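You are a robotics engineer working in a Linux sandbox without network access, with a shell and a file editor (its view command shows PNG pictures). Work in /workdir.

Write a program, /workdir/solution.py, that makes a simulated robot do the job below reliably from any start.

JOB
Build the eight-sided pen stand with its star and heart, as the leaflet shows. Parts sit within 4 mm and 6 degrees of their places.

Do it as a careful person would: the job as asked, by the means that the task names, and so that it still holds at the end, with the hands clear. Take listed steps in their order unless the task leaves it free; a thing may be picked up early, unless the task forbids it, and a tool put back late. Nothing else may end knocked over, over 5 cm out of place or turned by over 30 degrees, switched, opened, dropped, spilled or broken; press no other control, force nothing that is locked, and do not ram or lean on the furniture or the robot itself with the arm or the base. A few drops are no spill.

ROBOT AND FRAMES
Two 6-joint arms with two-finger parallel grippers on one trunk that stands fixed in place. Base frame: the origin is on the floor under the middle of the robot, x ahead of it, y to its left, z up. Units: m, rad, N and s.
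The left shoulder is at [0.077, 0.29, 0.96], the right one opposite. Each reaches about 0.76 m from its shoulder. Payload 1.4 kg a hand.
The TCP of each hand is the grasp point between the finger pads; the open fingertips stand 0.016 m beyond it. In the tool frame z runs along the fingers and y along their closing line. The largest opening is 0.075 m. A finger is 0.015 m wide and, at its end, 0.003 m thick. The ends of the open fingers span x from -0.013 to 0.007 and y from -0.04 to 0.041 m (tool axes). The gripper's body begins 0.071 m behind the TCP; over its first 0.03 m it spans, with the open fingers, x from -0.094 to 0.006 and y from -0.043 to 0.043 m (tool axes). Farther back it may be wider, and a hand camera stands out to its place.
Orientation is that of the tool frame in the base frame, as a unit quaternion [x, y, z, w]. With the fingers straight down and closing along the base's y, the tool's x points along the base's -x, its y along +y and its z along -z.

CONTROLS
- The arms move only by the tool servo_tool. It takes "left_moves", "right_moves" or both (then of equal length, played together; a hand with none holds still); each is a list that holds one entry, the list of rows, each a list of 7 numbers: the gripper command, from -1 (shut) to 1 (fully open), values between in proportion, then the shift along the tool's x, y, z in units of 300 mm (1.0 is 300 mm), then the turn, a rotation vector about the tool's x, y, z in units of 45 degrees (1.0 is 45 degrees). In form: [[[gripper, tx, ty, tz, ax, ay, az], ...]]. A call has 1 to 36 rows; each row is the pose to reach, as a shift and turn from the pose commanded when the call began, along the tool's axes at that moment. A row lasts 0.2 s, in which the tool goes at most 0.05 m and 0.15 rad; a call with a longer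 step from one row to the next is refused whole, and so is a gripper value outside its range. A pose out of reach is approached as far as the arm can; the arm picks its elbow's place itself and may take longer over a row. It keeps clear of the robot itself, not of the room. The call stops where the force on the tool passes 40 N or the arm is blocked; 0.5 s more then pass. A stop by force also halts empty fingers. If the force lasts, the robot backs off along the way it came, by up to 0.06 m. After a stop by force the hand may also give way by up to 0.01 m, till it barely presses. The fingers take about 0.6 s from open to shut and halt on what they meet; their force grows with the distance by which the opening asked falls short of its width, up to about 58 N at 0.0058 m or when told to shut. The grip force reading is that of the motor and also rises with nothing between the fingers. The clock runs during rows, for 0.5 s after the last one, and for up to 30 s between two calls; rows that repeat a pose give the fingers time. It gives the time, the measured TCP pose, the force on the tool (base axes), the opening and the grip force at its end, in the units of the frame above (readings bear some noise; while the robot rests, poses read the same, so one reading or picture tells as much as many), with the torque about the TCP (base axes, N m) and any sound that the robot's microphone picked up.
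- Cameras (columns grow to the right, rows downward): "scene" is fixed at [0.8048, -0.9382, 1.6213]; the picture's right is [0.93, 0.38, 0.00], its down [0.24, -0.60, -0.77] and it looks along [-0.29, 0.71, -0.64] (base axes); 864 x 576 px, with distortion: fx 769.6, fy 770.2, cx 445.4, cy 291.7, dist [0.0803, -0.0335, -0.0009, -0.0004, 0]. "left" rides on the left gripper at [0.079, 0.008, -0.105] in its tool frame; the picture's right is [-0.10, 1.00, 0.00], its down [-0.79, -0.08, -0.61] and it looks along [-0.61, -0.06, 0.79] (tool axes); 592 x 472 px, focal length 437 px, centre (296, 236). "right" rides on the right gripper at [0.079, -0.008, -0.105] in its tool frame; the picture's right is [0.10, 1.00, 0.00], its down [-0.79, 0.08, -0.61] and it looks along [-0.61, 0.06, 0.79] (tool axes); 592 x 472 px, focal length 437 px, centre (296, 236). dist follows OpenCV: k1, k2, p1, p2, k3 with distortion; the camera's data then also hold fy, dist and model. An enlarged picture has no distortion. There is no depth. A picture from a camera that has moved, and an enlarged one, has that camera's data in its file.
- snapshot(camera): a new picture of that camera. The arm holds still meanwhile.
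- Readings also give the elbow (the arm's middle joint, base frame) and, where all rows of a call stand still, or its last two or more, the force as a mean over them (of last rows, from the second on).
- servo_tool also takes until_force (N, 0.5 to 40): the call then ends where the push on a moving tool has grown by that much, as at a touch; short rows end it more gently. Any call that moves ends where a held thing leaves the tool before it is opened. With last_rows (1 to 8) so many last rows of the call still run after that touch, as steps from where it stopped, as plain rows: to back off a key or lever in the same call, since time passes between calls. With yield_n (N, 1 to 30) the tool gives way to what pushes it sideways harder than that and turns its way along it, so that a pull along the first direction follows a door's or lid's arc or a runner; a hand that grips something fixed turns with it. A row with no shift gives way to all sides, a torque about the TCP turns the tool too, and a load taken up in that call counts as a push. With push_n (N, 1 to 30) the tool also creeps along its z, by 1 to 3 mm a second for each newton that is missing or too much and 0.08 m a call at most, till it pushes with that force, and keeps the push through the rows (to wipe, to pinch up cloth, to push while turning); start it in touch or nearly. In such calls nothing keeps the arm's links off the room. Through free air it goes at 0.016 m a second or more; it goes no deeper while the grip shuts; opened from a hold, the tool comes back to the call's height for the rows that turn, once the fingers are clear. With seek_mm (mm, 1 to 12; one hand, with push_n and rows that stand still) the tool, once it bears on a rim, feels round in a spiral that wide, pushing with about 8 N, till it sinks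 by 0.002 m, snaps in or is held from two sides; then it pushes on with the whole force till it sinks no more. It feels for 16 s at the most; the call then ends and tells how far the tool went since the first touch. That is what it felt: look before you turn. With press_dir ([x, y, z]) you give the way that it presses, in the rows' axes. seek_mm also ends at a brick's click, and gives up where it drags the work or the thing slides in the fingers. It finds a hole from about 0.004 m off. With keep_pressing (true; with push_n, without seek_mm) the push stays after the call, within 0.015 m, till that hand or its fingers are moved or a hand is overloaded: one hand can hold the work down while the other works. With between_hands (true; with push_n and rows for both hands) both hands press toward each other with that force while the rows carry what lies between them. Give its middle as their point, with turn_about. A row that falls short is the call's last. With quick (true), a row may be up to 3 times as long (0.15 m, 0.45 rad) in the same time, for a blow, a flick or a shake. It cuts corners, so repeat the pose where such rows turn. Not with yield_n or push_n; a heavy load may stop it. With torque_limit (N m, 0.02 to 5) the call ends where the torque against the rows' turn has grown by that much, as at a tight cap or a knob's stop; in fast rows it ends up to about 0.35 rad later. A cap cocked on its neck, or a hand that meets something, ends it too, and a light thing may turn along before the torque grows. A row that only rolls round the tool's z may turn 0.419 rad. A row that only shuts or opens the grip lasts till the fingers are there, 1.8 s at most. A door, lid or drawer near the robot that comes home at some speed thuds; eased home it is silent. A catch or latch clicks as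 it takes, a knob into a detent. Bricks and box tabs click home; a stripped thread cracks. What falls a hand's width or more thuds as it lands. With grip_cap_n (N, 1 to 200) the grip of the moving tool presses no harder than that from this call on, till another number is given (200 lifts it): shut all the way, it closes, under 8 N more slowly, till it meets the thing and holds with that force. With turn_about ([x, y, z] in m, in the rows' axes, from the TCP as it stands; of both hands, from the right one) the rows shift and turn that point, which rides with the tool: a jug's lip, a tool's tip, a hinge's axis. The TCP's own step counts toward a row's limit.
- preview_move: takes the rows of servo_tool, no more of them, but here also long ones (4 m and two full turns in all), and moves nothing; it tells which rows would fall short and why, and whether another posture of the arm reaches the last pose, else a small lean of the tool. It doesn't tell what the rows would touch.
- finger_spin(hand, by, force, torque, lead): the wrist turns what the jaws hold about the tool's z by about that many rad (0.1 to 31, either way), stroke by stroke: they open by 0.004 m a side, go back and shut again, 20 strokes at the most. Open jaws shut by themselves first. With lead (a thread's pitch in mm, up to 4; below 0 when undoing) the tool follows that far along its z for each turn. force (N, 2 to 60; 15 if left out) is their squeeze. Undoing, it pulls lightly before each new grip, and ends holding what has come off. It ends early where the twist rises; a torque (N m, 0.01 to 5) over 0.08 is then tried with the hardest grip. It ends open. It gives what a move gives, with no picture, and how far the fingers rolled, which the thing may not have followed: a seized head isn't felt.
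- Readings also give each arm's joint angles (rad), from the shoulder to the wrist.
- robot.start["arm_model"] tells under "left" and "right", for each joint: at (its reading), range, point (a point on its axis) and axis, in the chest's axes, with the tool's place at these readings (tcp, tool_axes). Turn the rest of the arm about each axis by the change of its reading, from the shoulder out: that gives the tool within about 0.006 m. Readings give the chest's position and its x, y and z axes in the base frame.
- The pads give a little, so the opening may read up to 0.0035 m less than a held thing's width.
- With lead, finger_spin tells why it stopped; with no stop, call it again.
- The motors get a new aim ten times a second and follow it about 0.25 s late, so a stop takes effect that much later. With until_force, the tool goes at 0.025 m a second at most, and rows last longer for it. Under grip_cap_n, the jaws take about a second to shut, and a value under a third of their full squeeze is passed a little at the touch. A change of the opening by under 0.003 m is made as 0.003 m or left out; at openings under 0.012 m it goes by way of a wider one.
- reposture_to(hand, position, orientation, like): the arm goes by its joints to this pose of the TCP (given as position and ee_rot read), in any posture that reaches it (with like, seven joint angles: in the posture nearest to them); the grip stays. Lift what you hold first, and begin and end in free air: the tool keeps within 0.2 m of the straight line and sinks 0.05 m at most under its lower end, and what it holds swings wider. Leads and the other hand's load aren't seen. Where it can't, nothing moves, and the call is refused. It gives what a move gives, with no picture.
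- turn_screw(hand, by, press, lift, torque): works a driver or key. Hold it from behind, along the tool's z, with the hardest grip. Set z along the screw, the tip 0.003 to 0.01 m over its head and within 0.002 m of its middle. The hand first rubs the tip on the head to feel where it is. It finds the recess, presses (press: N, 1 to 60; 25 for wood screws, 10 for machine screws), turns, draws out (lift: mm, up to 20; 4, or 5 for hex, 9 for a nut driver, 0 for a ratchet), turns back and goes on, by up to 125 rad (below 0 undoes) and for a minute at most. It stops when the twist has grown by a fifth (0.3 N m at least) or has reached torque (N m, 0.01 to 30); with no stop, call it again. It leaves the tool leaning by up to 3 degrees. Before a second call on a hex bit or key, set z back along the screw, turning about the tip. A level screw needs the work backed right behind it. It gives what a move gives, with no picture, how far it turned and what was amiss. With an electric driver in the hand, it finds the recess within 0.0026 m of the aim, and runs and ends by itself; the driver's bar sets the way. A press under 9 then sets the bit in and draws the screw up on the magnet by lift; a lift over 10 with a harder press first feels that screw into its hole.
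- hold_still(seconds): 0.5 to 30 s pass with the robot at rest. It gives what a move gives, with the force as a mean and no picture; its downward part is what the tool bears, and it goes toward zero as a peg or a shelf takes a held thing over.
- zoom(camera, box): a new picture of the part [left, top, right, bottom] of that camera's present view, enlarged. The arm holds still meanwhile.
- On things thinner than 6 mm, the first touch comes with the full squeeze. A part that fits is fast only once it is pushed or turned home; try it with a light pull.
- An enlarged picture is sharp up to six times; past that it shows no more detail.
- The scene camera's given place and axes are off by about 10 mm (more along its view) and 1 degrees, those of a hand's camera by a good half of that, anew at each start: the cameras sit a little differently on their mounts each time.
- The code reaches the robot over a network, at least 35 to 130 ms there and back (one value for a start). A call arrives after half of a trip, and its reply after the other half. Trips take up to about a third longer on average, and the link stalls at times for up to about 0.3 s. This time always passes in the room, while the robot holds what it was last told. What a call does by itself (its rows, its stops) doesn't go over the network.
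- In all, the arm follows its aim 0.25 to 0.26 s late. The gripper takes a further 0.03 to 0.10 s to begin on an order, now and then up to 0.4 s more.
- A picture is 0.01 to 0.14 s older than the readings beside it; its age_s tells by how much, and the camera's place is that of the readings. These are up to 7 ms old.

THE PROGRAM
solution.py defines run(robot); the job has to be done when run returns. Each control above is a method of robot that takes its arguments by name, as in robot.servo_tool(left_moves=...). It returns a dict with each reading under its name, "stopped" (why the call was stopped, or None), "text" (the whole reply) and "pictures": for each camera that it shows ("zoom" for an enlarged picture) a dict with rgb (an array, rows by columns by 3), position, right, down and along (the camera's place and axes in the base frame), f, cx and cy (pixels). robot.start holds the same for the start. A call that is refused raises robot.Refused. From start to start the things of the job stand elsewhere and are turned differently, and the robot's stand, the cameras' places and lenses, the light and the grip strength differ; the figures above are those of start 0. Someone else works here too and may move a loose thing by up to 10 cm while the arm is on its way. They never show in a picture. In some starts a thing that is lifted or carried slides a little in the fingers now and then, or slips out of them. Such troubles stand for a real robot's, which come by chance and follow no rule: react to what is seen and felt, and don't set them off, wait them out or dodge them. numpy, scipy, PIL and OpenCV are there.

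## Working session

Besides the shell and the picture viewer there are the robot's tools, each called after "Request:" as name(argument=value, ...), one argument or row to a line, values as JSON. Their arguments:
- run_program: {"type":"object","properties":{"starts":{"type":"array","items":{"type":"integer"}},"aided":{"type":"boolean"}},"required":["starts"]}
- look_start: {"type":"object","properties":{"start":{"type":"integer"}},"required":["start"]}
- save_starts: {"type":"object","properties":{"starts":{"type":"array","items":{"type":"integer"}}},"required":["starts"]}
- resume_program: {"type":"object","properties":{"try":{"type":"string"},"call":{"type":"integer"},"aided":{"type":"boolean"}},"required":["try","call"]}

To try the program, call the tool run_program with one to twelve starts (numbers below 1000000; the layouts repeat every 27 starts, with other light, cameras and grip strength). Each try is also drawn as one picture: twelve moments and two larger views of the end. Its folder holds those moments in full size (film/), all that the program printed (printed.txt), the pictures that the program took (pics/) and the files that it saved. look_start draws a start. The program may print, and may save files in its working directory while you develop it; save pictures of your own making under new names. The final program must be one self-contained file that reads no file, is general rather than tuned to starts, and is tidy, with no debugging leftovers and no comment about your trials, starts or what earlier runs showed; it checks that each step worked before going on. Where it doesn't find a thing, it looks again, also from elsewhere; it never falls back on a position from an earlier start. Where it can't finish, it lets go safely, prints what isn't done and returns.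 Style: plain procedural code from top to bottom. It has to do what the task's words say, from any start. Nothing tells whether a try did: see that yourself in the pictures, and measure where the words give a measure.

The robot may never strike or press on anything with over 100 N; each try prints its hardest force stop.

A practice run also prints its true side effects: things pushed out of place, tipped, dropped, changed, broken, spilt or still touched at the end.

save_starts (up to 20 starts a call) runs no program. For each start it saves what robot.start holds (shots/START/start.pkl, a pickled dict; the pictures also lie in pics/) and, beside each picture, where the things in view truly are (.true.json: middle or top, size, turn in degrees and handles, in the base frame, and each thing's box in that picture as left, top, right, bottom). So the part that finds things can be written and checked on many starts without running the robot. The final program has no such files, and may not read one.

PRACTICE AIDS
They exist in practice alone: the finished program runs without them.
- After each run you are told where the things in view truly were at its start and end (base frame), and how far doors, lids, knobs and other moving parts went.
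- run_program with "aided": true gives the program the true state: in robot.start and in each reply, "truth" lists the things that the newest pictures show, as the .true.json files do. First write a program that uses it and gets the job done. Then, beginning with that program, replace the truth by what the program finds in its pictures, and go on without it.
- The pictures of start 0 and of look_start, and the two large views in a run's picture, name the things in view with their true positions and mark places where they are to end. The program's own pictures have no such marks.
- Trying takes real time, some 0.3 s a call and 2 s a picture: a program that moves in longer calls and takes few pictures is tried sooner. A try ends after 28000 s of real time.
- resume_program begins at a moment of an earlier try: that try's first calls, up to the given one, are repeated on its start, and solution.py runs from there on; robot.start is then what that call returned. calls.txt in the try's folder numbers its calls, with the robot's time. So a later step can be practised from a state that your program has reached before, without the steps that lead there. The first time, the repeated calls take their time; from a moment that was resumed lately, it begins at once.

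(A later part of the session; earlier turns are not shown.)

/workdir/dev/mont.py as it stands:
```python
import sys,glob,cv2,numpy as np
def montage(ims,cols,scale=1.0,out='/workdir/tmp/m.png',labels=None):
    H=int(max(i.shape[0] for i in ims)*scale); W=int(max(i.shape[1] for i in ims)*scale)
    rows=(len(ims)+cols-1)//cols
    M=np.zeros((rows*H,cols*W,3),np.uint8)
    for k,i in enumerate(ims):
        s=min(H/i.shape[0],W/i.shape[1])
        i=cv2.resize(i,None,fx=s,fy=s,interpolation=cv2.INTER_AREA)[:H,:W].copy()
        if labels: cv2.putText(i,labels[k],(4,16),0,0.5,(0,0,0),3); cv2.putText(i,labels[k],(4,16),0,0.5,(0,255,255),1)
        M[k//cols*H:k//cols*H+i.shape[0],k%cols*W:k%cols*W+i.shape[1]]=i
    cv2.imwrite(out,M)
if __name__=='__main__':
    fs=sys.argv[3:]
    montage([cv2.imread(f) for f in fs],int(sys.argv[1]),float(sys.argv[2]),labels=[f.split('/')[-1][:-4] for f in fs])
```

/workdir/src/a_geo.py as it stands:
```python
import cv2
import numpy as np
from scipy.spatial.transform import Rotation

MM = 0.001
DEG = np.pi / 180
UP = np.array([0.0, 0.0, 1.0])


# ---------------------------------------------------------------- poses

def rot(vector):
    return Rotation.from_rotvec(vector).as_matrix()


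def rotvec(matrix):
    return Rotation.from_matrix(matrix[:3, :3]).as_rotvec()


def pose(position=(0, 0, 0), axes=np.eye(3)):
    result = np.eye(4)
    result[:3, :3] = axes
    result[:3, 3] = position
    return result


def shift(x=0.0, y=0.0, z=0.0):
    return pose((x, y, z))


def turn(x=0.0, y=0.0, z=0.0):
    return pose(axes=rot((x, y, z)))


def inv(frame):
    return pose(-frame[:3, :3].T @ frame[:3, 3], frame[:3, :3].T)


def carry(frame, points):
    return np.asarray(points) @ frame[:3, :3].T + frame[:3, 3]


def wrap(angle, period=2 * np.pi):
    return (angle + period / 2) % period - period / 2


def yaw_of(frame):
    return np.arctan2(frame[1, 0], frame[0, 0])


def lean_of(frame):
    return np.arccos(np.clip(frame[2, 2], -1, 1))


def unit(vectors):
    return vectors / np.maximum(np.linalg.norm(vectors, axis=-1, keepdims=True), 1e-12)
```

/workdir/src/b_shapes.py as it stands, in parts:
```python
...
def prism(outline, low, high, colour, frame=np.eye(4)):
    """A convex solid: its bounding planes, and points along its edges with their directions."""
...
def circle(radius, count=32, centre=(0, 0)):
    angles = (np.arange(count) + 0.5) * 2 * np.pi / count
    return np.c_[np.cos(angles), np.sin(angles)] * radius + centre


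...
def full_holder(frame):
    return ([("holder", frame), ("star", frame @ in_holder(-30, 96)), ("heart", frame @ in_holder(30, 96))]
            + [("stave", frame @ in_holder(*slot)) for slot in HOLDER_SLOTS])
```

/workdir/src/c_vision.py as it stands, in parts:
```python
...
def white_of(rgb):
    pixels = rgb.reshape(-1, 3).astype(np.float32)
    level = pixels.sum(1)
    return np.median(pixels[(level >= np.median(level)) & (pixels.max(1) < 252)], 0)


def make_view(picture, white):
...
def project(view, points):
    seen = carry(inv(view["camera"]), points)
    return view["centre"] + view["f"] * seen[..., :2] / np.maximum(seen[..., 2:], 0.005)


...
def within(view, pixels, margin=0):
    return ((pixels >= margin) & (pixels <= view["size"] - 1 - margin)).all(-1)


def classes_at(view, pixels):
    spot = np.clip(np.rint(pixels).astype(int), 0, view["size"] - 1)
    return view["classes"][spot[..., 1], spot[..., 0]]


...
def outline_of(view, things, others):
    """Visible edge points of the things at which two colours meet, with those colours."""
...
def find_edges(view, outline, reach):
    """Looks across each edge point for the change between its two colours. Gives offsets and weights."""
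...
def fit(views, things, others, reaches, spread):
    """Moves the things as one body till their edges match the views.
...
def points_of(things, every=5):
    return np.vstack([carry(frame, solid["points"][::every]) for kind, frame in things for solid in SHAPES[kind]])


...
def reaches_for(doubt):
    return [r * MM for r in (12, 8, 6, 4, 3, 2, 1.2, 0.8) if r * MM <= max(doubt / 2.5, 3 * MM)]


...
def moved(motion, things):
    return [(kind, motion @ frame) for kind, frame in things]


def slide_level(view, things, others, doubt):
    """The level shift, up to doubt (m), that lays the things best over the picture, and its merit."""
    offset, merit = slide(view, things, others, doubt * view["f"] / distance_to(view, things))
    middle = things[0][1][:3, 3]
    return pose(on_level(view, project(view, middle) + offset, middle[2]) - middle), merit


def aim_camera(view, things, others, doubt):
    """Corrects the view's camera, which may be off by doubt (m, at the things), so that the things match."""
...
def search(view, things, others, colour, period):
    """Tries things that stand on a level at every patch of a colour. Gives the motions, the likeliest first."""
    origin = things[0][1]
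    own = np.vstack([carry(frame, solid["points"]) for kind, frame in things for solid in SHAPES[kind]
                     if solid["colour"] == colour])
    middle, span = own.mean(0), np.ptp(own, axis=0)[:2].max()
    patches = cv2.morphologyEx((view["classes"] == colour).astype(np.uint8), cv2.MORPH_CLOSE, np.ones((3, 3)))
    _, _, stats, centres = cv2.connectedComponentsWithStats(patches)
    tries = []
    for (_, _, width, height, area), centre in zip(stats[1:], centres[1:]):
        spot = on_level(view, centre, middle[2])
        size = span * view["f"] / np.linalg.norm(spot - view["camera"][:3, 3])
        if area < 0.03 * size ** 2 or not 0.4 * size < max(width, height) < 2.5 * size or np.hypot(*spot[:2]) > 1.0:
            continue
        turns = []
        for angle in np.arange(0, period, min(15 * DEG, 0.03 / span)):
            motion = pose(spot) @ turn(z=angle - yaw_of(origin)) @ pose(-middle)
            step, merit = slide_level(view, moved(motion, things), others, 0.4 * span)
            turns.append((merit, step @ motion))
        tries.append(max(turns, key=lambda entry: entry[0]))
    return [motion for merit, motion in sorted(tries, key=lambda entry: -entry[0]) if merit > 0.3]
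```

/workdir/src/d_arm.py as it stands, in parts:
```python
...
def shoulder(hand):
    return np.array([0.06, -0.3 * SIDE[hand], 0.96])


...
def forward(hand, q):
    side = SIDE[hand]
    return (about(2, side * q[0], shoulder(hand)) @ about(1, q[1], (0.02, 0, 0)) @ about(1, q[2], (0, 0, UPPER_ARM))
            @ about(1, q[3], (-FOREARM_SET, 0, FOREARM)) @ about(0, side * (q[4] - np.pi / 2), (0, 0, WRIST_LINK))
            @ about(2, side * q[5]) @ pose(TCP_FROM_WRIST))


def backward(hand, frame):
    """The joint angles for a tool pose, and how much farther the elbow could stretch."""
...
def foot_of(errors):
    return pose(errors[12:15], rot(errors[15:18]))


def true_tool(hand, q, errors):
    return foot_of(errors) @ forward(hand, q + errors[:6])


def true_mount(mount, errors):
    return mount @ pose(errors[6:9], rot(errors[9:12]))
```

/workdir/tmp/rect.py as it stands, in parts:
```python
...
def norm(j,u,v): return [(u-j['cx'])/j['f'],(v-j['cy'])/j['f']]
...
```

```bash
cd /workdir; sed -i 's/others, 0.4 \* span)/others, max(0.4 * span, 0.05))/' src/c_vision.py
sed -i 's/^import cv2$/from types import SimpleNamespace\n\nimport cv2/; s/^from scipy.spatial.transform import Rotation/from scipy.optimize import least_squares\nfrom scipy.spatial import cKDTree\nfrom scipy.spatial.transform import Rotation/' src/a_geo.py
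cat > src/e_robot.py <<'E'


# ---------------------------------------------------------------- moving the arms

job = SimpleNamespace()
SHAKE = np.array([0.012, 0.03, -0.03, 0.025, 0.012, 0.012])
FULL_OPENING = 0.075


class Stuck(Exception):
    """A step cannot be finished."""


def call(control, **arguments):
    reply = getattr(job.robot, control)(**arguments)
    if "left_position" in reply:
        job.reading = reply
    return reply


def read_tool(hand):
    return pose(job.reading[hand + "_position"], Rotation.from_quat(job.reading[hand + "_ee_rot"]).as_matrix())


def joints(hand):
    return backward(hand, read_tool(hand))[0]


def tool_at(hand, q):
    return true_tool(hand, q, job.arms[hand].errors)


def tool(hand):
    return tool_at(hand, joints(hand))


def opening(hand):
    return job.reading[hand + "_width"]


def joints_for(hand, frame):
    """The joint readings at which the tool truly has this pose, and the margin (m) by which it is in reach."""
    errors = job.arms[hand].errors
    q, slack = backward(hand, inv(foot_of(errors)) @ frame)
    q = q - errors[:6]
    wrist = np.hypot(*(carry(frame, -TCP_FROM_WRIST) - shoulder(hand))[:2])
    stretch = backward(hand, forward(hand, q))[1] if q[2] > 0.3 else -0.01
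    return q, min(slack, stretch, 0.1 * np.minimum(q - JOINT_LOW, JOINT_HIGH - q).min(), wrist - 0.17)


def hand_pose(point, heading, tilt):
    """The TCP at a point; the fingers, leaning by tilt from straight down, point along the heading and close across it."""
    return pose(point) @ turn(z=heading) @ turn(y=-tilt) @ np.diag([-1.0, 1, -1, 1])


def bearing(hand, point):
    return np.arctan2(*(point - shoulder(hand))[1::-1])


def play(hand, path, **options):
    """Sends joint angles as rows. Gives the reason of a stop, or None."""
    arm = job.arms[hand]
    while len(path):
        steps = [inv(forward(hand, arm.aim)) @ forward(hand, q) for q in path[:36]]
        count = next((k for k, step in enumerate(steps) if np.linalg.norm(rotvec(step)) > 2.6), len(steps))
        rows = [[float(x) for x in (arm.grip, *step[:3, 3] / 0.3, *rotvec(step) / (45 * DEG))] for step in steps[:count]]
        reply = call("servo_tool", **{hand + "_moves": [rows]}, **options)
        arm.aim, path = path[count - 1], path[count:]
        if reply["stopped"] or "out of reach" in reply["text"]:
            arm.aim = joints(hand)
            return reply["stopped"] or "out of reach"
    return None


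def eased(count):
    return (1 - np.cos(np.pi * np.arange(1, count + 1) / count)) / 2


def gap_between(first, second):
    return np.linalg.norm((second - first)[:3, 3]), np.linalg.norm(rotvec(inv(first) @ second))


def between(first, second, part):
    return pose(first[:3, 3] + part * (second - first)[:3, 3], first[:3, :3] @ rot(part * rotvec(inv(first) @ second)))


def paced(hand, curve, pace):
    """Joint angles along a curve (from 0 to 1), eased, with at most pace (m) or 3 * pace (rad) a row."""
    frames = [forward(hand, curve(part)) for part in np.linspace(0, 1, 21)]
    fastest = max(max(far, turned / 3) for far, turned in map(gap_between, frames, frames[1:])) * 20
    return [curve(part) for part in eased(max(2, int(np.ceil(fastest * np.pi / 2 / pace))))]


def straight(hand, start, goal, pace):
    first = tool_at(hand, start)
    return paced(hand, lambda part: joints_for(hand, between(first, goal, part))[0], pace)


def glide(hand, goal, pace=0.015, **options):
    return play(hand, straight(hand, job.arms[hand].aim, goal, pace), **options)


def shaken(q, strength=1.0, count=18):
    """Rows that wiggle ever less about a posture, so that the joints' friction doesn't hold them off it."""
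    return [q + SHAKE * strength * (-1) ** k * (1 - k / count) for k in range(count + 1)]


def settle(hand, goal, within_mm=1.5, tries=3):
    """Brings the tool to a nearby pose in spite of the friction."""
    arm = job.arms[hand]
    wanted = joints_for(hand, goal)[0]
    for attempt in range(tries):
        command = wanted + arm.sag
        stopped = play(hand, straight(hand, arm.aim, tool_at(hand, command), 0.012) + shaken(command))
        if stopped:
            return stopped
        far, turned = gap_between(tool(hand), goal)
        arm.sag = np.clip(arm.sag + 0.6 * (wanted - joints(hand)), -0.04, 0.04)
        if max(far, 0.1 * turned) < within_mm * MM:
            break
    return None


def grip(hand, width, force=200, rows=4):
    """Sets the fingers' opening and the most that they squeeze. Gives the opening that they reach."""
    arm = job.arms[hand]
    arm.grip = float(np.clip(2 * width / FULL_OPENING - 1, -1, 1))
    play(hand, [arm.aim] * rows, grip_cap_n=force)
    return opening(hand)
E
cat > src/f_space.py <<'E'


# ---------------------------------------------------------------- keeping clear of things

HULLS = dict(
    base=[prism(box(-104, 52, -52, 52), 0, 13, 0), prism(box(-94, -62, -42, 42), 0, 29, 0),
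          prism(circle(45.5, 8), 0, 29, 0), prism(circle(26, 8), 0, 41, 0)],
    holder=SHAPES["holder"], liner=[prism(circle(29, 12), 0, 72, 0)], rim=[prism(circle(43.3, 8), 0, 18, 0)],
    star=[prism(box(-5, 5, -2, 2), 0, 90, 0), prism(box(-26, 26, -2.5, 2.5), 88, 137, 0)],
    heart=[prism(box(-5, 5, -2, 2), 0, 45, 0), prism(box(-20, 20, -2.5, 2.5), 42, 77, 0)],
    **{kind: [prism(box(-10, 10, -2, 2), 0, 114, 0)] for kind in ("plain", "green", "stave")})
BLADE = [(15.5, -6), (8, -13), (0, -21), (-10, -31), (-20, -42), (-33, -60), (-44, -97)]


def hand_points(width):
    """Points on the fingers, the gripper's body, the wrist and the camera, in the tool's axes."""
    points = [(x, side * (width / MM / 2 + thick), z) for z, edge in BLADE for side in (-1, 1)
              for x in np.linspace(edge, 5.5, int(2 - edge / 16)) for thick in (0, 3 + 0.33 * (15.5 - z))]
    points += [(x, y, z) for x in np.linspace(-97, 7, 6) for y in np.linspace(-43, 43, 5) for z in (-56, -85)]
    points += [(x, y, z) for x, y in circle(29, 8, (-44, 0)) for z in (-110, -135, -160, -190)]
    points += [(x, 0, -124) for x in (0, 20, 40, 60)]
    points += [(81 + x, y, -123 + z) for x, z in ((15, 0), (0, 15), (-15, 0), (0, -15)) for y in (-18, 0, 18)]
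    return np.array(points) * MM


def hull_points(things):
    return np.vstack([carry(frame, hull["points"][::4]) for kind, frame in things for hull in HULLS[kind]])


def gaps_to(points, things):
    """How far each point is at least from the things."""
    gaps = np.full(len(points), 0.2)
    for kind, frame in things:
        for hull in HULLS[kind]:
            near = np.flatnonzero(np.linalg.norm(points - carry(frame, hull["middle"]), axis=1) < hull["radius"] + 0.05)
            planes = hull["planes"] @ inv(frame)
            gaps[near] = np.minimum(gaps[near], (points[near] @ planes[:, :3].T + planes[:, 3]).max(1))
    return gaps


def other_hand(hand):
    return "left" if hand == "right" else "right"


def things_of(names):
    return [(job.kinds[name], job.poses[name]) for name in names]


def standing(*but):
    """The names of the things whose place is known, apart from those in a hand."""
    return [name for name in job.poses if name not in but and all(name != arm.load for arm in job.arms.values())]


def loaded_points(hand, width):
    arm = job.arms[hand]
    load = [hull_points([(job.kinds[arm.load], arm.hold)])] if arm.load else []
    return np.vstack([hand_points(width)] + load)


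def clearances(hand, frames, width, but=()):
    """For each tool pose, the least gap from the hand and its load to the things, the table and the other hand."""
    own = loaded_points(hand, width)
    points = np.vstack([carry(frame, own) for frame in frames])
    other = other_hand(hand)
    neighbour = cKDTree(carry(tool(other), loaded_points(other, opening(other))))
    gaps = np.minimum(gaps_to(points, things_of(standing(*but))), points[:, 2] - TABLE)
    gaps = np.minimum(gaps, neighbour.query(points, distance_upper_bound=0.08)[0] - 0.025)
    return gaps.reshape(len(frames), -1).min(1)


def raised(hand, frame, height, back):
    """The pose lifted, and drawn toward the shoulder by back or by as much more as its reach asks."""
    inward = -turn(z=bearing(hand, frame[:3, 3]))[:3, 0]
    choices = [pose(height * UP + inward * (back + more)) @ frame for more in np.arange(0, 0.2, 0.01)]
    return next((choice for choice in choices if joints_for(hand, choice)[1] > 0.003), frame)


def travel(hand, goal, pace=0.04):
    """Goes to a pose in free air, over or round what is in the way."""
    arm = job.arms[hand]
    start, width = tool_at(hand, arm.aim), opening(hand)
    if joints_for(hand, goal)[1] < 0:
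        raise Stuck(f"the {hand} hand cannot reach a pose that it needs")
    needed = min(0.02, clearances(hand, [start, goal], width).min() - 2 * MM)
    routes = []
    for level, back in [(0, 0)] + [(level, back) for back in (0, 0.06, 0.14) for level in (0.86, 0.9, 0.94, 0.98, 1.02)]:
        ends = [raised(hand, end, max(level - end[2, 3], 0), back) for end in (start, goal)]
        first, last = (joints_for(hand, end)[0] for end in ends)
        route = paced(hand, lambda part: first + part * (last - first), pace)
        if level:
            route = straight(hand, arm.aim, ends[0], 0.6 * pace) + route + straight(hand, last, goal, 0.6 * pace)
        else:
            route = paced(hand, lambda part: arm.aim + part * (joints_for(hand, goal)[0] - arm.aim), pace)
        fine = [q for a, b in zip([arm.aim] + route, route) for q in ((a + b) / 2, b)]
        routes.append((clearances(hand, [tool_at(hand, q) for q in fine], width).min(), route))
        if routes[-1][0] >= needed:
            break
    gap, route = max(routes, key=lambda entry: entry[0])
    if gap < min(needed, 4 * MM):
        raise Stuck(f"the {hand} hand finds no free way")
    return play(hand, route)
E
cat > src/g_look.py <<'E'


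# ---------------------------------------------------------------- looking, and learning the arms' errors

FINGERTIPS = np.array([(4.5, -39.5, 16), (4.5, 40.5, 16)]) * MM
CLEAR_RAY = np.array([-np.sin(21 * DEG), 0, np.cos(21 * DEG)])
LEVEL = [0.02, 0.02, 1.5 * MM, 0.2 * DEG, 0.2 * DEG, 10 * DEG]
KEY_COLOUR = dict(holder=WOOD, base=MAGENTA, rim=MAGENTA, liner=PINK)
PERIOD = dict(holder=2 * np.pi, base=2 * np.pi, rim=45 * DEG, liner=1 * DEG)


def camera_pose(camera):
    if camera == "scene":
        return job.scene_camera
    arm = job.arms[camera]
    return tool(camera) @ true_mount(arm.mount, arm.errors)


def look(camera, points=None, margin=0.0):
    """A view of these points with a margin (m) round them, or of all that the camera sees."""
    whole = dict(job.lenses[camera], camera=camera_pose(camera))
    low, high = np.zeros(2), whole["size"].astype(float)
    if points is not None:
        pixels = np.clip(project(whole, points), low, high)
        pad = 6 + margin * whole["f"] / np.linalg.norm(np.mean(points, 0) - whole["camera"][:3, 3])
        half = high * np.clip(((np.ptp(pixels, axis=0) + 2 * pad) / high).max(), 1 / 6, 1) / 2
        middle = np.clip((pixels.min(0) + pixels.max(0)) / 2, half, high - half)
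        low, high = middle - half, middle + half
    reply = call("zoom", camera=camera, box=[int(round(x)) for x in (*low, *high)])
    return dict(make_view(reply["pictures"]["zoom"], whole["white"]), camera=camera_pose(camera))


def view_pose(hand, target, heading, tilt, distance):
    """A tool pose from which the hand's camera sees the target clear of the fingers."""
    frame = hand_pose(target, heading, tilt)
    return frame @ pose(-job.arms[hand].mount[:3, 3] - distance * CLEAR_RAY)


def calibrate(hand):
    """Fits the arm's errors to where its camera was seen to be, and to where it sees its own fingertips."""
    arm = job.arms[hand]

    def misfits(errors):
        mount = true_mount(arm.mount, errors)
        found = [errors / ERROR_SPREAD]
        for q, camera, point in arm.sightings:
            slip = true_tool(hand, q, errors) @ mount @ inv(camera)
            found += [(carry(slip, point) - point) / MM, rotvec(slip) / (0.4 * DEG)]
        if arm.tips is not None:
            seen = carry(inv(mount), FINGERTIPS)
            found.append((seen[:, :2] / seen[:, 2:] - arm.tips).ravel() / 0.002)
        return np.concatenate(found)

    arm.errors = least_squares(misfits, arm.errors, x_scale=ERROR_SPREAD, loss="soft_l1", f_scale=2.0, max_nfev=8).x


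def find_fingertips(hand, view):
    """Where the open fingers end in the hand's own picture, as directions; None if they don't stand out."""
    own = dict(view, camera=true_mount(job.arms[hand].mount, job.arms[hand].errors))
    _, patches = cv2.connectedComponents((view["classes"] == DARK).astype(np.uint8))
    tips = []
    for tip in FINGERTIPS:
        column, row = project(own, tip + (-10 * MM, 0.2 * tip[1], -40 * MM)).astype(int)
        rows, columns = np.nonzero((patches == patches[row, column]) & (patches > 0))
        near = np.abs(columns - project(own, tip)[0]) < 50
        if not near.any():
            return None
        top = near & (rows <= rows[near].min() + 1)
        tips.append((columns[top].mean(), rows[near].min()))
        if np.ptp(columns[top]) > 12 or np.linalg.norm(tips[-1] - project(own, tip)) > 60:
            return None
    return (np.array(tips) - view["centre"]) / view["f"]


def sight(hand, view, names, doubt):
    """Learns from a hand's view of things whose places are known. Gives whether they matched."""
    things = things_of(names)
    if aim_camera(view, things, things_of(standing(*names)), doubt) < 0.4:
        return False
    points = points_of(things)
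    point = points[within(view, project(view, points))].mean(0)
    arm = job.arms[hand]
    arm.sightings = arm.sightings[:6] + arm.sightings[6:][-12:] + [(joints(hand), view["camera"], point)]
    calibrate(hand)
    return True


def learn_arm(hand, names):
    """Views the things from several sides to learn the arm's errors."""
    arm = job.arms[hand]
    target = np.mean([job.poses[name][:3, 3] for name in names[:2]], 0) + 0.04 * UP
    tips = []
    for swing, tilt, distance in ((0, 10, 0.33), (50, 15, 0.33), (25, 30, 0.36), (-25, 25, 0.36), (-55, 5, 0.33), (0, 25, 0.31)):
        goals = [view_pose(hand, target, bearing(hand, target) + swing * DEG, (tilt + more) * DEG, distance) for more in (0, 10, -10, 20, -20)]
        goals = [goal for goal in goals if joints_for(hand, goal)[1] > 0.01 and clearances(hand, [goal], FULL_OPENING)[0] > 0.045]
        if not goals:
            continue
        travel(hand, goals[0])
        view = look(hand)
        tips += [found for found in [find_fingertips(hand, view)] if found is not None]
        arm.tips = np.median(tips, 0) if tips else None
        sight(hand, view, names, 0.03 if arm.sightings else 0.06)
    if len(arm.sightings) < 3 or arm.tips is None:
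        raise Stuck(f"the {hand} camera does not make out the parts")


def refit(camera, names, doubt, spread=LEVEL, margin=0.01):
    """Measures things that stand on a level near their last known place. Gives their motion and how well they match."""
    things, others = things_of(names), things_of(standing(*names))
    view = look(camera, points_of(things), doubt + margin)
    step = slide_level(view, things, others, doubt)[0] if doubt > 4 * MM else np.eye(4)
    motion, share = fit([view], moved(step, things), others, reaches_for(min(doubt, 0.015)), spread)
    return motion @ step, share


def displace(names, motion):
    for name in names:
        job.poses[name] = motion @ job.poses[name]


def find(names):
    """Finds the first thing, and those that stand in it, in the scene camera: near their last place, else anywhere."""
    kind = job.kinds[names[0]]
    before = {name: job.poses[name] for name in names}
    if names[0] in job.seen:
        motion, share = refit("scene", names, 0.025)
        if share > 0.55:
            displace(names, motion)
            return True
    guesses = search(look("scene"), things_of(names), things_of([name for name in standing(*names) if name in job.seen]),
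                     KEY_COLOUR[kind], PERIOD[kind])
    for guess in guesses[:3]:
        displace(names, guess)
        motion, share = refit("scene", names, 0.015, [0.02, 0.02, 0.01, 1 * DEG, 1 * DEG, 10 * DEG] if kind == "holder" else LEVEL)
        if share > 0.5:
            displace(names, motion)
            job.seen.update(names)
            return True
        job.poses.update(before)
    return False
E
cat > src/h_start.py <<'E'


# ---------------------------------------------------------------- getting ready

STAVES = [f"stave {k}" for k in range(8)]


def begin(robot):
    job.robot, job.reading = robot, robot.start
    job.arms, job.lenses, job.poses, job.kinds, job.seen = {}, {}, {}, {}, set()
    for camera, picture in robot.start["pictures"].items():
        white = white_of(picture["rgb"])
        view = make_view(picture, white)
        job.lenses[camera] = dict(white=white, f=view["f"], centre=view["centre"], size=view["size"])
        if camera == "scene":
            job.scene_camera = view["camera"]
        else:
            job.arms[camera] = SimpleNamespace(
                aim=joints(camera), grip=1.0, sag=np.zeros(6), errors=np.zeros(len(ERROR_SPREAD)), load=None, hold=None,
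                mount=inv(read_tool(camera)) @ view["camera"], sightings=[], tips=None)


def park(hand):
    heading = -25 * DEG if hand == "left" else 0.0
    travel(hand, hand_pose(shoulder(hand) + 0.22 * turn(z=heading)[:3, 0] + 0.03 * UP, heading, 0.0))


def level_scene_camera(names):
    """Corrects the scene camera so that the holder stands level on the table."""
    seen = job.poses["holder"]
    level = pose((*seen[:2, 3], TABLE)) @ turn(z=yaw_of(seen))
    job.scene_camera = level @ inv(seen) @ job.scene_camera
    displace(names, level @ inv(seen))


def survey():
    names = ["holder", "star", "heart"] + STAVES
    for name, (kind, frame) in zip(names, full_holder(shift(z=TABLE))):
        job.kinds[name], job.poses[name] = kind, frame
    if not find(names):
        raise Stuck("the holder is not to be seen")
    level_scene_camera(names)
    view = look("scene", points_of(things_of(names)), 0.01)
    aim_camera(view, things_of(names), [], 0.015)
    job.scene_camera = view["camera"]
    greenness = [np.mean(classes_at(view, project(view, carry(job.poses[name], np.outer(np.arange(70, 110, 4) * MM, UP)))) == GREEN)
                 for name in STAVES]
    for rank, k in enumerate(np.argsort(greenness)):
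        job.kinds[STAVES[k]] = "plain" if rank < 4 else "green"
    for name in ("liner", "base", "rim"):
        job.kinds[name], job.poses[name] = name, shift(z=TABLE)
        if not find([name]):
            raise Stuck(f"the {name} is not to be seen")
E
cat > dev/build.py <<'E'
import sys,glob
parts=[open(f).read() for f in sorted(glob.glob('/workdir/src/[a-y]_*.py'))]
if len(sys.argv)>1:
    parts+=[open('/workdir/dev/harness.py').read()]+[open(f).read() for f in sys.argv[1:]]
open('/workdir/solution.py','w').write(''.join(parts))
compile(''.join(parts),'solution.py','exec')
E
cat > dev/harness.py <<'E'


# ======== dev harness
import pickle, time, sys, traceback
np.set_printoptions(precision=2,suppress=True,linewidth=200)
DEV=SimpleNamespace(calls=0,log=[],n=0,t0=time.time())
_call=call
def call(control,**a):
    r=_call(control,**a); DEV.calls+=1; DEV.last=r
    if r.get('stopped'): print('  #%d STOP %s'%(DEV.calls,r['stopped'][:110]))
    elif 'out of reach' in r.get('text',''): print('  #%d OUT OF REACH'%DEV.calls)
    return r
def say(*a): print('#%d'%DEV.calls,*a)
def pstr(F): return '(%.1f %.1f %.1f | %.1f %.1f %.1f)'%(*(F[:3,3]*1000),*(rotvec(F)/DEG))
def overlay(view,things,others=[],s=1,reach=2):
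    im=np.clip(view['rgb'][...,::-1]*170,0,255).astype(np.uint8)
    if s!=1: im=cv2.resize(im,None,fx=s,fy=s,interpolation=cv2.INTER_CUBIC)
    if not things: return im
    o=outline_of(view,things,others)
    if len(o[0])==0: return im
    f,w=find_edges(view,o,reach)
    for u,ww in zip(project(view,o[0]),w):
        cv2.circle(im,tuple((((u+0.5)*s-0.5)*16).astype(int)),14,(0,255,0) if ww>0.1 else (255,0,0),-1,cv2.LINE_AA,4)
    return im
def show(tag,view,things=[],others=[]):
    DEV.n+=1; cv2.imwrite('v%04d_%d_%s.jpg'%(DEV.calls,DEV.n,tag),overlay(view,things,others))
def checkpoint(tag):
    d={k:v for k,v in vars(job).items() if k not in('robot','reading')}
    pickle.dump(d,open('ck_%d_%s.pkl'%(DEV.calls,tag),'wb')); say('checkpoint',tag,'%.0fs real'%(time.time()-DEV.t0))
def restore(robot,path):
    vars(job).update(pickle.load(open(path,'rb'))); job.robot=robot; job.reading=robot.start
    DEV.calls=int(path.split('ck_')[-1].split('_')[0])
    if 'left_position' not in job.reading: call('hold_still',seconds=0.5)
KIND={'pen stand base':'base','card liner':'liner','eight-sided rim':'rim','card star':'star','card heart':'heart','plain stave':'plain','green stave':'green','stave holder':'holder'}
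E
cat > dev/z1.py <<'E'
_sight=sight
def sight(hand,view,names,doubt):
    C=view['camera'].copy(); ok=_sight(hand,view,names,doubt)
    p=job.arms[hand].sightings[-1][2] if ok else np.zeros(3)
    say('sight',hand,ok,'slip',(carry(C@inv(view['camera']),p)-p)*1000,'after',(carry(camera_pose(hand)@inv(view['camera']),p)-p)*1000,'tips',job.arms[hand].tips is not None)
    show('sight',view,things_of(names),things_of(standing(*names))); return ok
def run(robot):
    begin(robot)
    park('right'); park('left')
    survey()
    for n in('holder','base','liner','rim'): say(n,pstr(job.poses[n]))
    say([job.kinds[n] for n in STAVES])
    names=['holder','base','star','heart','liner']+STAVES
    for h in('left','right'):
        learn_arm(h,names); say(job.arms[h].errors*1000); park(h)
    checkpoint('ready')
E
python3 dev/build.py dev/z1.py
```

```text
(no output)
```

Request:
run_program(
  starts=[12],
)

```text
start 12: the program ran to its end; ended at 50 s after 37 calls; force stops 0; side effects: none; picture: runs/007_start12/film.png
truly, at the start (base frame, m): pen stand base middle [0.467, -0.109, 0.76], turned -135.0 degrees; card liner middle [0.583, -0.016, 0.776], turned 145.0 degrees; eight-sided rim middle [0.723, -0.273, 0.749], turned -109.0 degrees; card star middle [0.45, 0.111, 0.814], turned -42.0 degrees; card heart middle [0.493, 0.069, 0.784], turned -42.0 degrees; plain stave middle [0.325, -0.032, 0.803], turned -42.0 degrees; green stave middle [0.356, 0.003, 0.803], turned -42.0 degrees; plain stave middle [0.396, -0.033, 0.803], turned -42.0 degrees; green stave middle [0.365, -0.068, 0.803], turned -42.0 degrees; plain stave middle [0.427, 0.001, 0.803], turned -42.0 degrees; green stave middle [0.387, 0.037, 0.803], turned -42.0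 degrees; plain stave middle [0.418, 0.071, 0.803], turned -42.0 degrees; green stave middle [0.458, 0.035, 0.803], turned -42.0 degrees; stave holder middle [0.405, 0.017, 0.75], turned -42.0 degrees; pen stand leaflet middle [0.723, 0.098, 0.873], turned -50.0 degrees
truly, at the end (base frame, m): pen stand base middle [0.467, -0.109, 0.76], turned -135.0 degrees; card liner middle [0.583, -0.016, 0.776], turned 145.0 degrees; eight-sided rim middle [0.723, -0.273, 0.749], turned -109.0 degrees; card star middle [0.45, 0.111, 0.814], turned -42.0 degrees; card heart middle [0.493, 0.069, 0.784], turned -42.0 degrees; plain stave middle [0.325, -0.032, 0.803], turned -42.0 degrees; green stave middle [0.356, 0.003, 0.803], turned -42.0 degrees; plain stave middle [0.396, -0.033, 0.803], turned -42.0 degrees; green stave middle [0.365, -0.068, 0.803], turned -42.0 degrees; plain stave middle [0.427, 0.001, 0.803], turned -42.0 degrees; green stave middle [0.387, 0.037, 0.803], turned -42.0 degrees; plain stave middle [0.418, 0.071, 0.803], turned -42.0 degrees; green stave middle [0.458, 0.035, 0.803], turned -42.0 degrees; stave holder middle [0.405, 0.017, 0.75], turned -42.0 degrees
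#11 holder (411.3 17.4 740.0 | -0.0 0.0 -43.4)
#11 base (451.2 -127.9 741.6 | -0.1 -0.2 -136.2)
#11 liner (588.5 -18.4 738.8 | 0.1 0.0 -1.9)
#11 rim (722.1 -280.1 740.8 | 0.0 0.0 25.2)
#11 ['plain', 'green', 'green', 'plain', 'green', 'plain', 'plain', 'green']
#13 sight left True slip [-14.81  -0.72   1.57] after [ 2.08  0.04 -0.03] tips False
#15 sight left True slip [-2.43 -4.95  0.45] after [-0.16 -0.2   0.29] tips False
#17 sight left True slip [ 0.01  0.12 -0.96] after [-0.07 -0.18  0.02] tips True
#19 sight left True slip [1.76 0.52 0.09] after [ 0.62  0.26 -0.26] tips True
#21 sight left True slip [-0.14  0.32  0.16] after [-0.08  0.22 -0.02] tips True
#23 sight left True slip [ 0.11 -0.07  0.72] after [ 0.07 -0.04  0.56] tips True
#23 [ 15.62  -9.44  15.54   1.79  26.8  -35.48   0.2    5.85   7.35   5.17  -0.46  -4.18  12.05   4.27  -1.01   1.6   -0.8   -0.37]
#26 sight right True slip [-4.62 -3.41  0.64] after [-0.04  0.01 -0.01] tips True
#28 sight right True slip [ 1.98 -4.5  -1.35] after [ 0.54 -0.76 -0.1 ] tips True
#30 sight right True slip [-0.11 -0.5  -4.43] after [ 0.34 -0.64 -0.55] tips True
#32 sight right True slip [-0.06  1.7   0.94] after [0.12 0.3  0.1 ] tips True
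#34 sight right True slip [ 0.43 -1.28  0.31] after [ 0.21 -0.65  0.19] tips True
#36 sight right True slip [ 0.43 -0.22  0.28] after [ 0.31 -0.23  0.22] tips True
#36 [ -8.73   3.84  24.52  -1.37  -0.25 -56.24   2.38   6.68   2.85  -4.87  -4.73   4.26   7.19   4.86   5.31  -1.3   -0.65   0.08]
#37 checkpoint ready 40s real
```

```bash
cd /workdir; cat > src/i_handle.py <<'E'


# ---------------------------------------------------------------- taking hold and measuring what is held

PAD = np.array([-4.5, 0, 5.5]) * MM
FREE = [0.015, 0.015, 0.015, 6 * DEG, 6 * DEG, 6 * DEG]


def pad_pose(point, heading, tilt):
    """As hand_pose, with the middle of the finger pads at the point."""
    return hand_pose(point, heading, tilt) @ pose(-PAD)


def lifted(frame, height):
    return shift(z=height) @ frame


def group_of(name):
    """A thing and what stands in it."""
    return [name] + [other for other in standing() if job.stands_in.get(other) == name]


def take(hand, name):
    arm = job.arms[hand]
    arm.load, arm.hold = name, inv(tool(hand)) @ job.poses[name]
    job.stands_in.pop(name, None)


def load_pose(hand):
    return tool(hand) @ job.arms[hand].hold


def tool_for(hand, frame):
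    """The tool pose that gives the load this pose."""
    return frame @ inv(job.arms[hand].hold)


def stand_views(cameras, points, doubt, others):
    """Views of the base and these points, each matched to the base. The scene camera tells if the base has moved."""
    views = []
    for camera in cameras:
        base = things_of(["base"])
        ring = carry(job.poses["base"], np.c_[circle(0.055, 8), np.full(8, 0.02)])
        view = look(camera, np.vstack([ring, points]), doubt + 4 * MM)
        if camera == "scene":
            motion, share = fit([view], base, others, reaches_for(doubt), LEVEL)
            if share > 0.35:
                displace(group_of("base"), motion)
        else:
            share = aim_camera(view, base, others, max(doubt, 8 * MM))
        if share > 0.35:
            views.append(view)
    return views


def measure_load(hand, cameras, doubt):
    """Measures where the load is beside the base. Gives how well it matched."""
    arm = job.arms[hand]
    load = [(job.kinds[arm.load], load_pose(hand))]
    views = stand_views(cameras, points_of(load), doubt, things_of(standing("base")) + load)
    spread = [doubt] * 3 + [doubt / 0.06] * 3
    motion, share = fit(views, load, things_of(standing()), reaches_for(2.5 * doubt), spread)
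    job.last_views = views
    if share > 0.3:
        job.poses[arm.load] = motion @ load[0][1]
        arm.hold = inv(tool(hand)) @ job.poses[arm.load]
    return share


def watch(hand, target, heading, distance=0.31):
    """Puts a hand where its camera sees the target, looking about along the heading."""
    choices = [(abs(swing) + 1.5 * abs(tilt - 30), view_pose(hand, target, heading + swing * DEG, tilt * DEG, distance))
               for swing in range(-60, 61, 10) for tilt in (10, 20, 30, 40)]
    for _, goal in sorted(choices, key=lambda entry: entry[0]):
        if joints_for(hand, goal)[1] > 0.01 and clearances(hand, [goal], FULL_OPENING)[0] > 0.03:
            return travel(hand, goal)
    raise Stuck(f"the {hand} camera has no place to look from")
E
sed -i 's/    job.arms, job.lenses, job.poses, job.kinds, job.seen = {}, {}, {}, {}, set()/    job.arms, job.lenses, job.poses, job.kinds, job.stands_in, job.seen = {}, {}, {}, {}, {}, set()/; s/^    if not find(names):$/    job.stands_in.update({name: "holder" for name in names[1:]})\n    if not find(names):/' src/h_start.py
sed -i "s/if k not in('robot','reading')/if k not in('robot','reading','last_views')/" dev/harness.py
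cat >> dev/harness.py <<'E'
def showload(hand,tag):
    a=job.arms[hand]
    for v in job.last_views: show(tag,v,[(job.kinds[a.load],job.poses[a.load])]+things_of(['base']),things_of(standing('base')))
def force(hand): return np.array(job.reading[hand+'_ft_force'])
E
cat > dev/z1.py <<'E'
def run(robot):
    restore(robot,'/workdir/runs/007_start12/ck_37_ready.pkl')
    job.stands_in={n:'holder' for n in ['star','heart']+STAVES}
    h='right'; tilt=45*DEG
    p=job.poses['liner'][:3,3]+0.055*UP
    G=pad_pose(p,bearing(h,p),tilt); say('reach',joints_for(h,G)[1],clearances(h,[G],0.075,['liner']))
    travel(h,raised(h,G,0.06,0.04))
    m,s=refit(h,['liner'],0.02); say('liner refit',s,(m@job.poses['liner']-job.poses['liner'])[:3,3]*1000); displace(['liner'],m)
    p=job.poses['liner'][:3,3]+0.055*UP; G=pad_pose(p,bearing(h,p),tilt)
    glide(h,G); settle(h,G,2); say('at grasp',pstr(inv(G)@tool(h)))
    w=grip(h,0,8,8); say('width',w,job.reading['right_grasp_force']); take(h,'liner')
    show('held',look(h),[('liner',load_pose(h))])
    glide(h,raised(h,G,0.06,0.03))
    B=job.poses['base']; 
    def target(z):
        B=job.poses['base']; c=carry(B,[0,0,z])
        cur=load_pose(h); return pose(c)@turn(z=yaw_of(cur)+wrap(bearing(h,c)-np.arctan2(*tool(h)[1::-1,2])))
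    travel(h,tool_for(h,target(0.06)))
    for z in (0.047,0.047):
        say('share',measure_load(h,['scene',h],0.006),pstr(inv(job.poses['base'])@load_pose(h))); showload(h,'liner')
        settle(h,tool_for(h,target(z)))
    say('share',measure_load(h,['scene',h],0.004),pstr(inv(job.poses['base'])@load_pose(h)),force(h))
    settle(h,tool_for(h,target(0.026)),tries=1)
    say('share',measure_load(h,['scene',h],0.004),pstr(inv(job.poses['base'])@load_pose(h)),force(h),DEV.last['text'][:50]); showload(h,'down')
    grip(h,0.075,200,5); job.arms[h].load=None; job.stands_in['liner']='base'
    glide(h,raised(h,tool(h),0.07,0.02)); park(h)
    m,s=refit('scene',['liner'],0.004); displace(['liner'],m); say('liner',s,pstr(inv(job.poses['base'])@job.poses['liner']))
    checkpoint('liner')
E
python3 dev/build.py dev/z1.py
```

```text
(no output)
```

Request:
resume_program(
  try="007_start12",
  call=37,
)

```text
start 12: the program ran to its end; ended at 102 s after 25 calls; force stops 0; side effects: none; picture: runs/008_start12/film.png
truly, at the start (base frame, m): pen stand base middle [0.467, -0.109, 0.76], turned -135.0 degrees; card liner middle [0.583, -0.016, 0.776], turned 145.0 degrees; eight-sided rim middle [0.723, -0.273, 0.749], turned -109.0 degrees; card star middle [0.45, 0.111, 0.814], turned -42.0 degrees; card heart middle [0.493, 0.069, 0.784], turned -42.0 degrees; plain stave middle [0.325, -0.032, 0.803], turned -42.0 degrees; green stave middle [0.356, 0.003, 0.803], turned -42.0 degrees; plain stave middle [0.396, -0.033, 0.803], turned -42.0 degrees; green stave middle [0.365, -0.068, 0.803], turned -42.0 degrees; plain stave middle [0.427, 0.001, 0.803], turned -42.0 degrees; green stave middle [0.387, 0.037, 0.803], turned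 -42.0 degrees; plain stave middle [0.418, 0.071, 0.803], turned -42.0 degrees; green stave middle [0.458, 0.035, 0.803], turned -42.0 degrees; stave holder middle [0.405, 0.017, 0.75], turned -42.0 degrees; pen stand leaflet middle [0.723, 0.098, 0.873], turned -50.0 degrees
truly, at the end (base frame, m): pen stand base middle [0.467, -0.109, 0.76], turned -135.0 degrees; card liner middle [0.464, -0.122, 0.812], turned 139.0 degrees; eight-sided rim middle [0.723, -0.273, 0.749], turned -109.0 degrees; card star middle [0.45, 0.111, 0.814], turned -42.0 degrees; card heart middle [0.493, 0.069, 0.784], turned -42.0 degrees; plain stave middle [0.325, -0.032, 0.803], turned -42.0 degrees; green stave middle [0.356, 0.003, 0.803], turned -42.0 degrees; plain stave middle [0.396, -0.033, 0.803], turned -42.0 degrees; green stave middle [0.365, -0.068, 0.803], turned -42.0 degrees; plain stave middle [0.427, 0.001, 0.803], turned -42.0 degrees; green stave middle [0.387, 0.037, 0.803], turned -42.0 degrees; plain stave middle [0.418, 0.071, 0.803], turned -42.0 degrees; green stave middle [0.458, 0.035, 0.803], turned -42.0 degrees; stave holder middle [0.405, 0.017, 0.75], turned -42.0 degrees
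#37 reach 0.08732238172941653 [0.03]
#39 liner refit 0.8876404494382022 [-2.66  5.49  1.28]
#41 at grasp (0.9 -0.2 -0.2 | 0.0 0.3 -0.2)
#42 width 0.0558 6.8
#47 share 0.5681818181818182 (2.1 -2.3 56.9 | -1.0 -0.1 127.9)
#52 share 0.5454545454545454 (0.9 2.3 47.2 | -0.0 0.5 129.5)
#55 share 0.5485436893203883 (-0.3 0.2 46.6 | 0.1 0.5 130.0) [-0.4 -0.3  0.3]
#58 share 0.528 (-7.4 3.2 39.5 | -3.9 0.2 128.1) [-0.1 -1.   1.3] 1.33 times; it has an f, cx and cy of its own
#62 liner 0.2714285714285714 (-7.4 5.6 39.4 | -3.9 0.2 127.9)
#62 checkpoint liner 64s real
```

```bash
cd /workdir; ls runs/008_start12; cat runs/008_start12/calls.txt | tail -12 | cut -c1-250; python3 dev/mont.py 3 0.7 runs/008_start12/v*.jpg
```

```text
calls.txt
ck_62_liner.pkl
film
film.png
pics
printed.txt
solution.py
v0043_1_held.jpg
v0047_2_liner.jpg
v0047_3_liner.jpg
v0052_4_liner.jpg
v0052_5_liner.jpg
v0058_6_down.jpg
v0058_7_down.jpg
51 83.8 s zoom
52 83.9 s zoom
53 88.8 s servo_tool
54 88.9 s zoom
55 89.0 s zoom
56 94.1 s servo_tool
57 94.2 s zoom
58 94.3 s zoom
59 96.2 s servo_tool
60 98.5 s servo_tool
61 101.7 s servo_tool
62 101.8 s zoom
```

View /workdir/tmp/m.png

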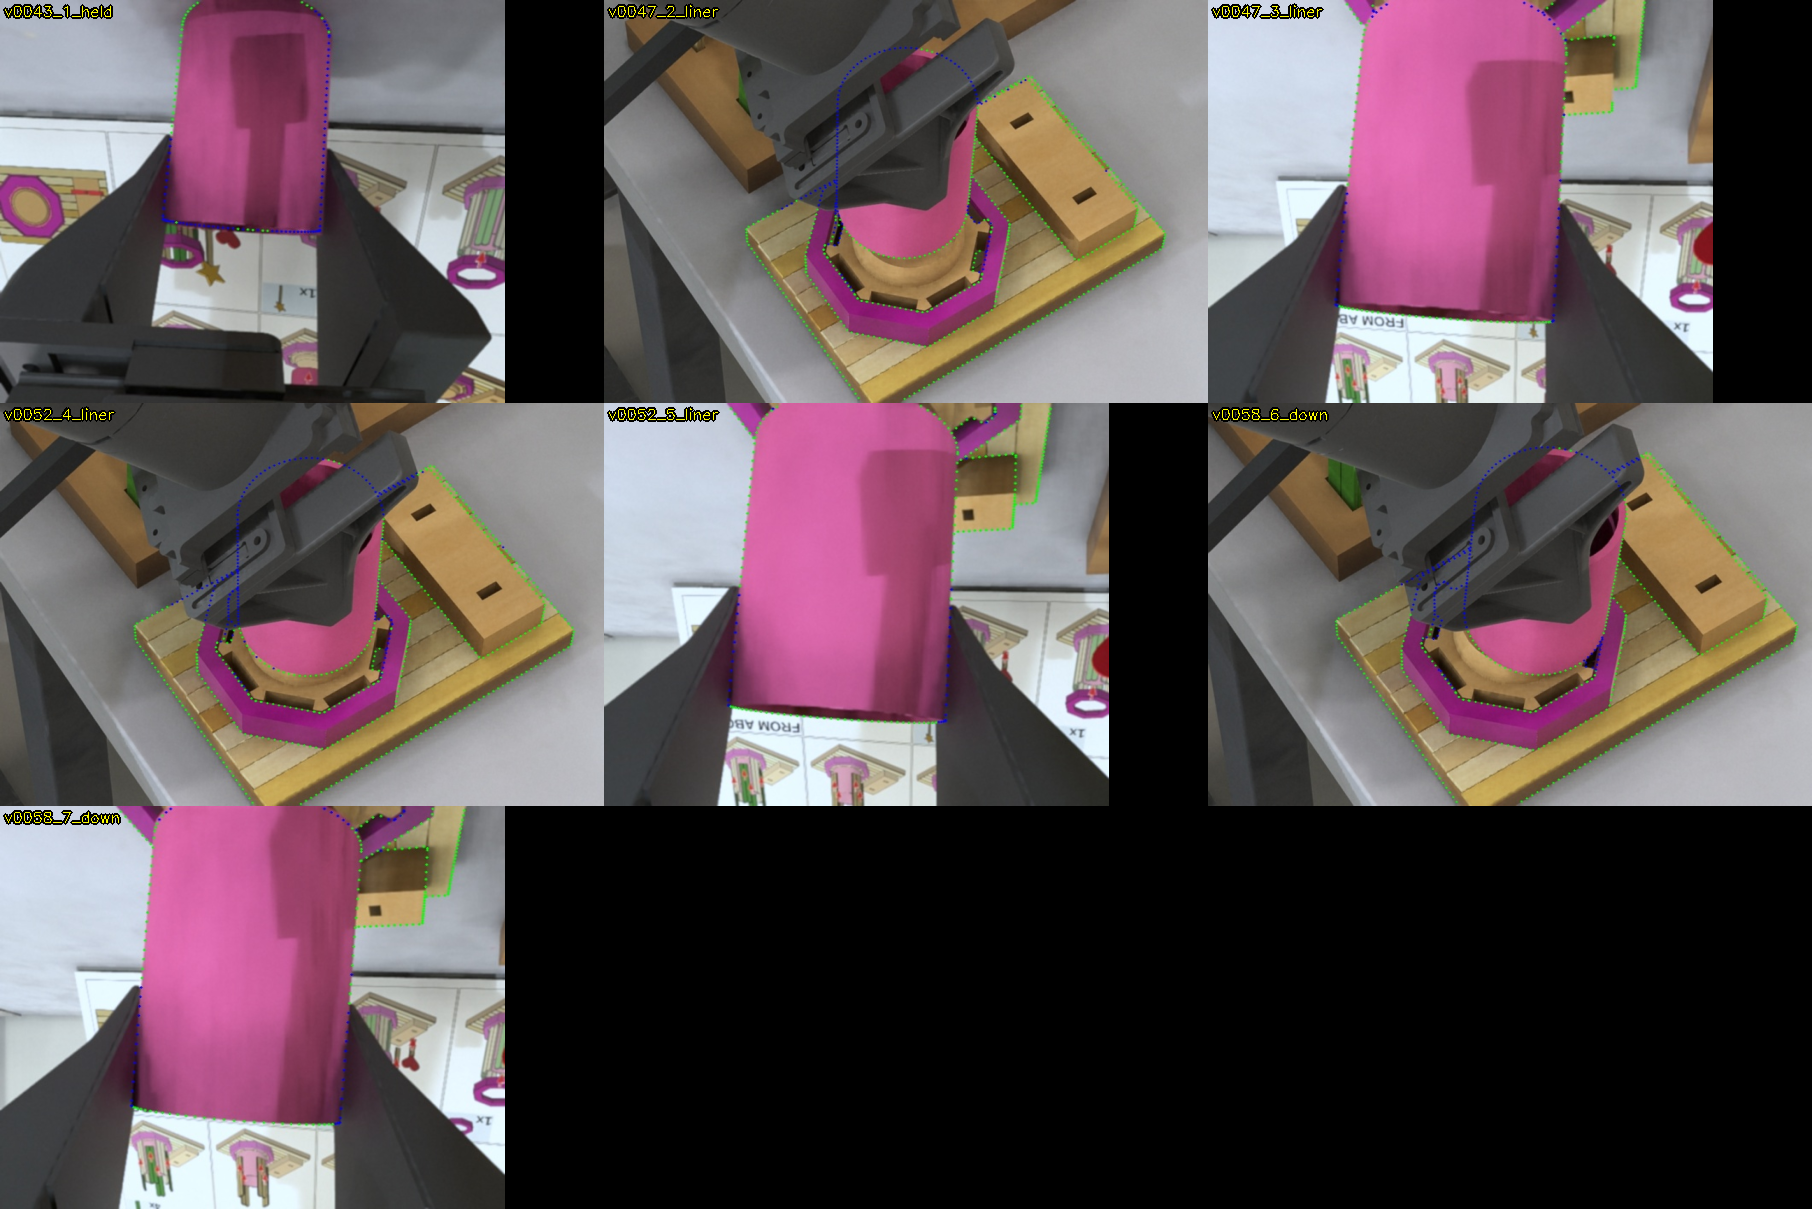

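```bash
cd /workdir; cat > dev/z1.py <<'E'
def run(robot):
    restore(robot,'/workdir/runs/007_start12/ck_37_ready.pkl')
    job.stands_in={n:'holder' for n in ['star','heart']+STAVES}
    h='left'; p=np.array([0.44,-0.11,0.93]); G=hand_pose(p,bearing(h,p),40*DEG)
    travel(h,G); q0=job.arms[h].aim.copy(); say('q0',q0,'dq/dz',(joints_for(h,lifted(G,-.01))[0]-q0)*100)
    D=np.array([7,25,-25,15,7,7])*1e-3
    E=lambda c:((joints(h)-c)*1000).round(1)
    play(h,shaken(q0)); say('dither',E(q0)); say(DEV.last['text'])
    for A in (1,1.3,1.6,2,2.4,2.8,3.3):
        for s in(1,-1):
            a=joints(h); play(h,[a+s*A*D,a]); say('pulse',s*A,E(a))
    rng=np.random.default_rng(0)
    for n,amp in((4,4),(10,4),(24,4),(10,2.8)):
        for s in(1,-1):
            out=[]
            for k in range(4):
                c=q0+rng.uniform(-.004,.004,6); b=c-s*amp*D*np.array([1.5,1,1,1,1.5,1.5])
                a=job.arms[h].aim
                play(h,[a+(b-a)*t for t in eased(4)]+[b]+[b+(c-b)*t for t in (np.arange(n)+1)/n]); out.append(E(c))
            say('ramp',n,amp,s,'mean',np.mean(out,0),'sd',np.std(out,0,ddof=1))
    for strength,count in((1,18),(1,34),(1.4,34)):
        out=[]
        for k in range(6):
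            c=q0+rng.uniform(-.008,.008,6); play(h,shaken(c,strength,count)); out.append(E(c))
        say('shake',strength,count,'mean',np.mean(out,0),'sd',np.std(out,0,ddof=1))
    play(h,shaken(q0))
    for k in list(range(1,13)): play(h,[q0+D*k*.25]); say('stair',k*.25,E(q0))
    say('%.0fs'%(time.time()-DEV.t0))
E
python3 dev/build.py dev/z1.py
```

```text
(no output)
```

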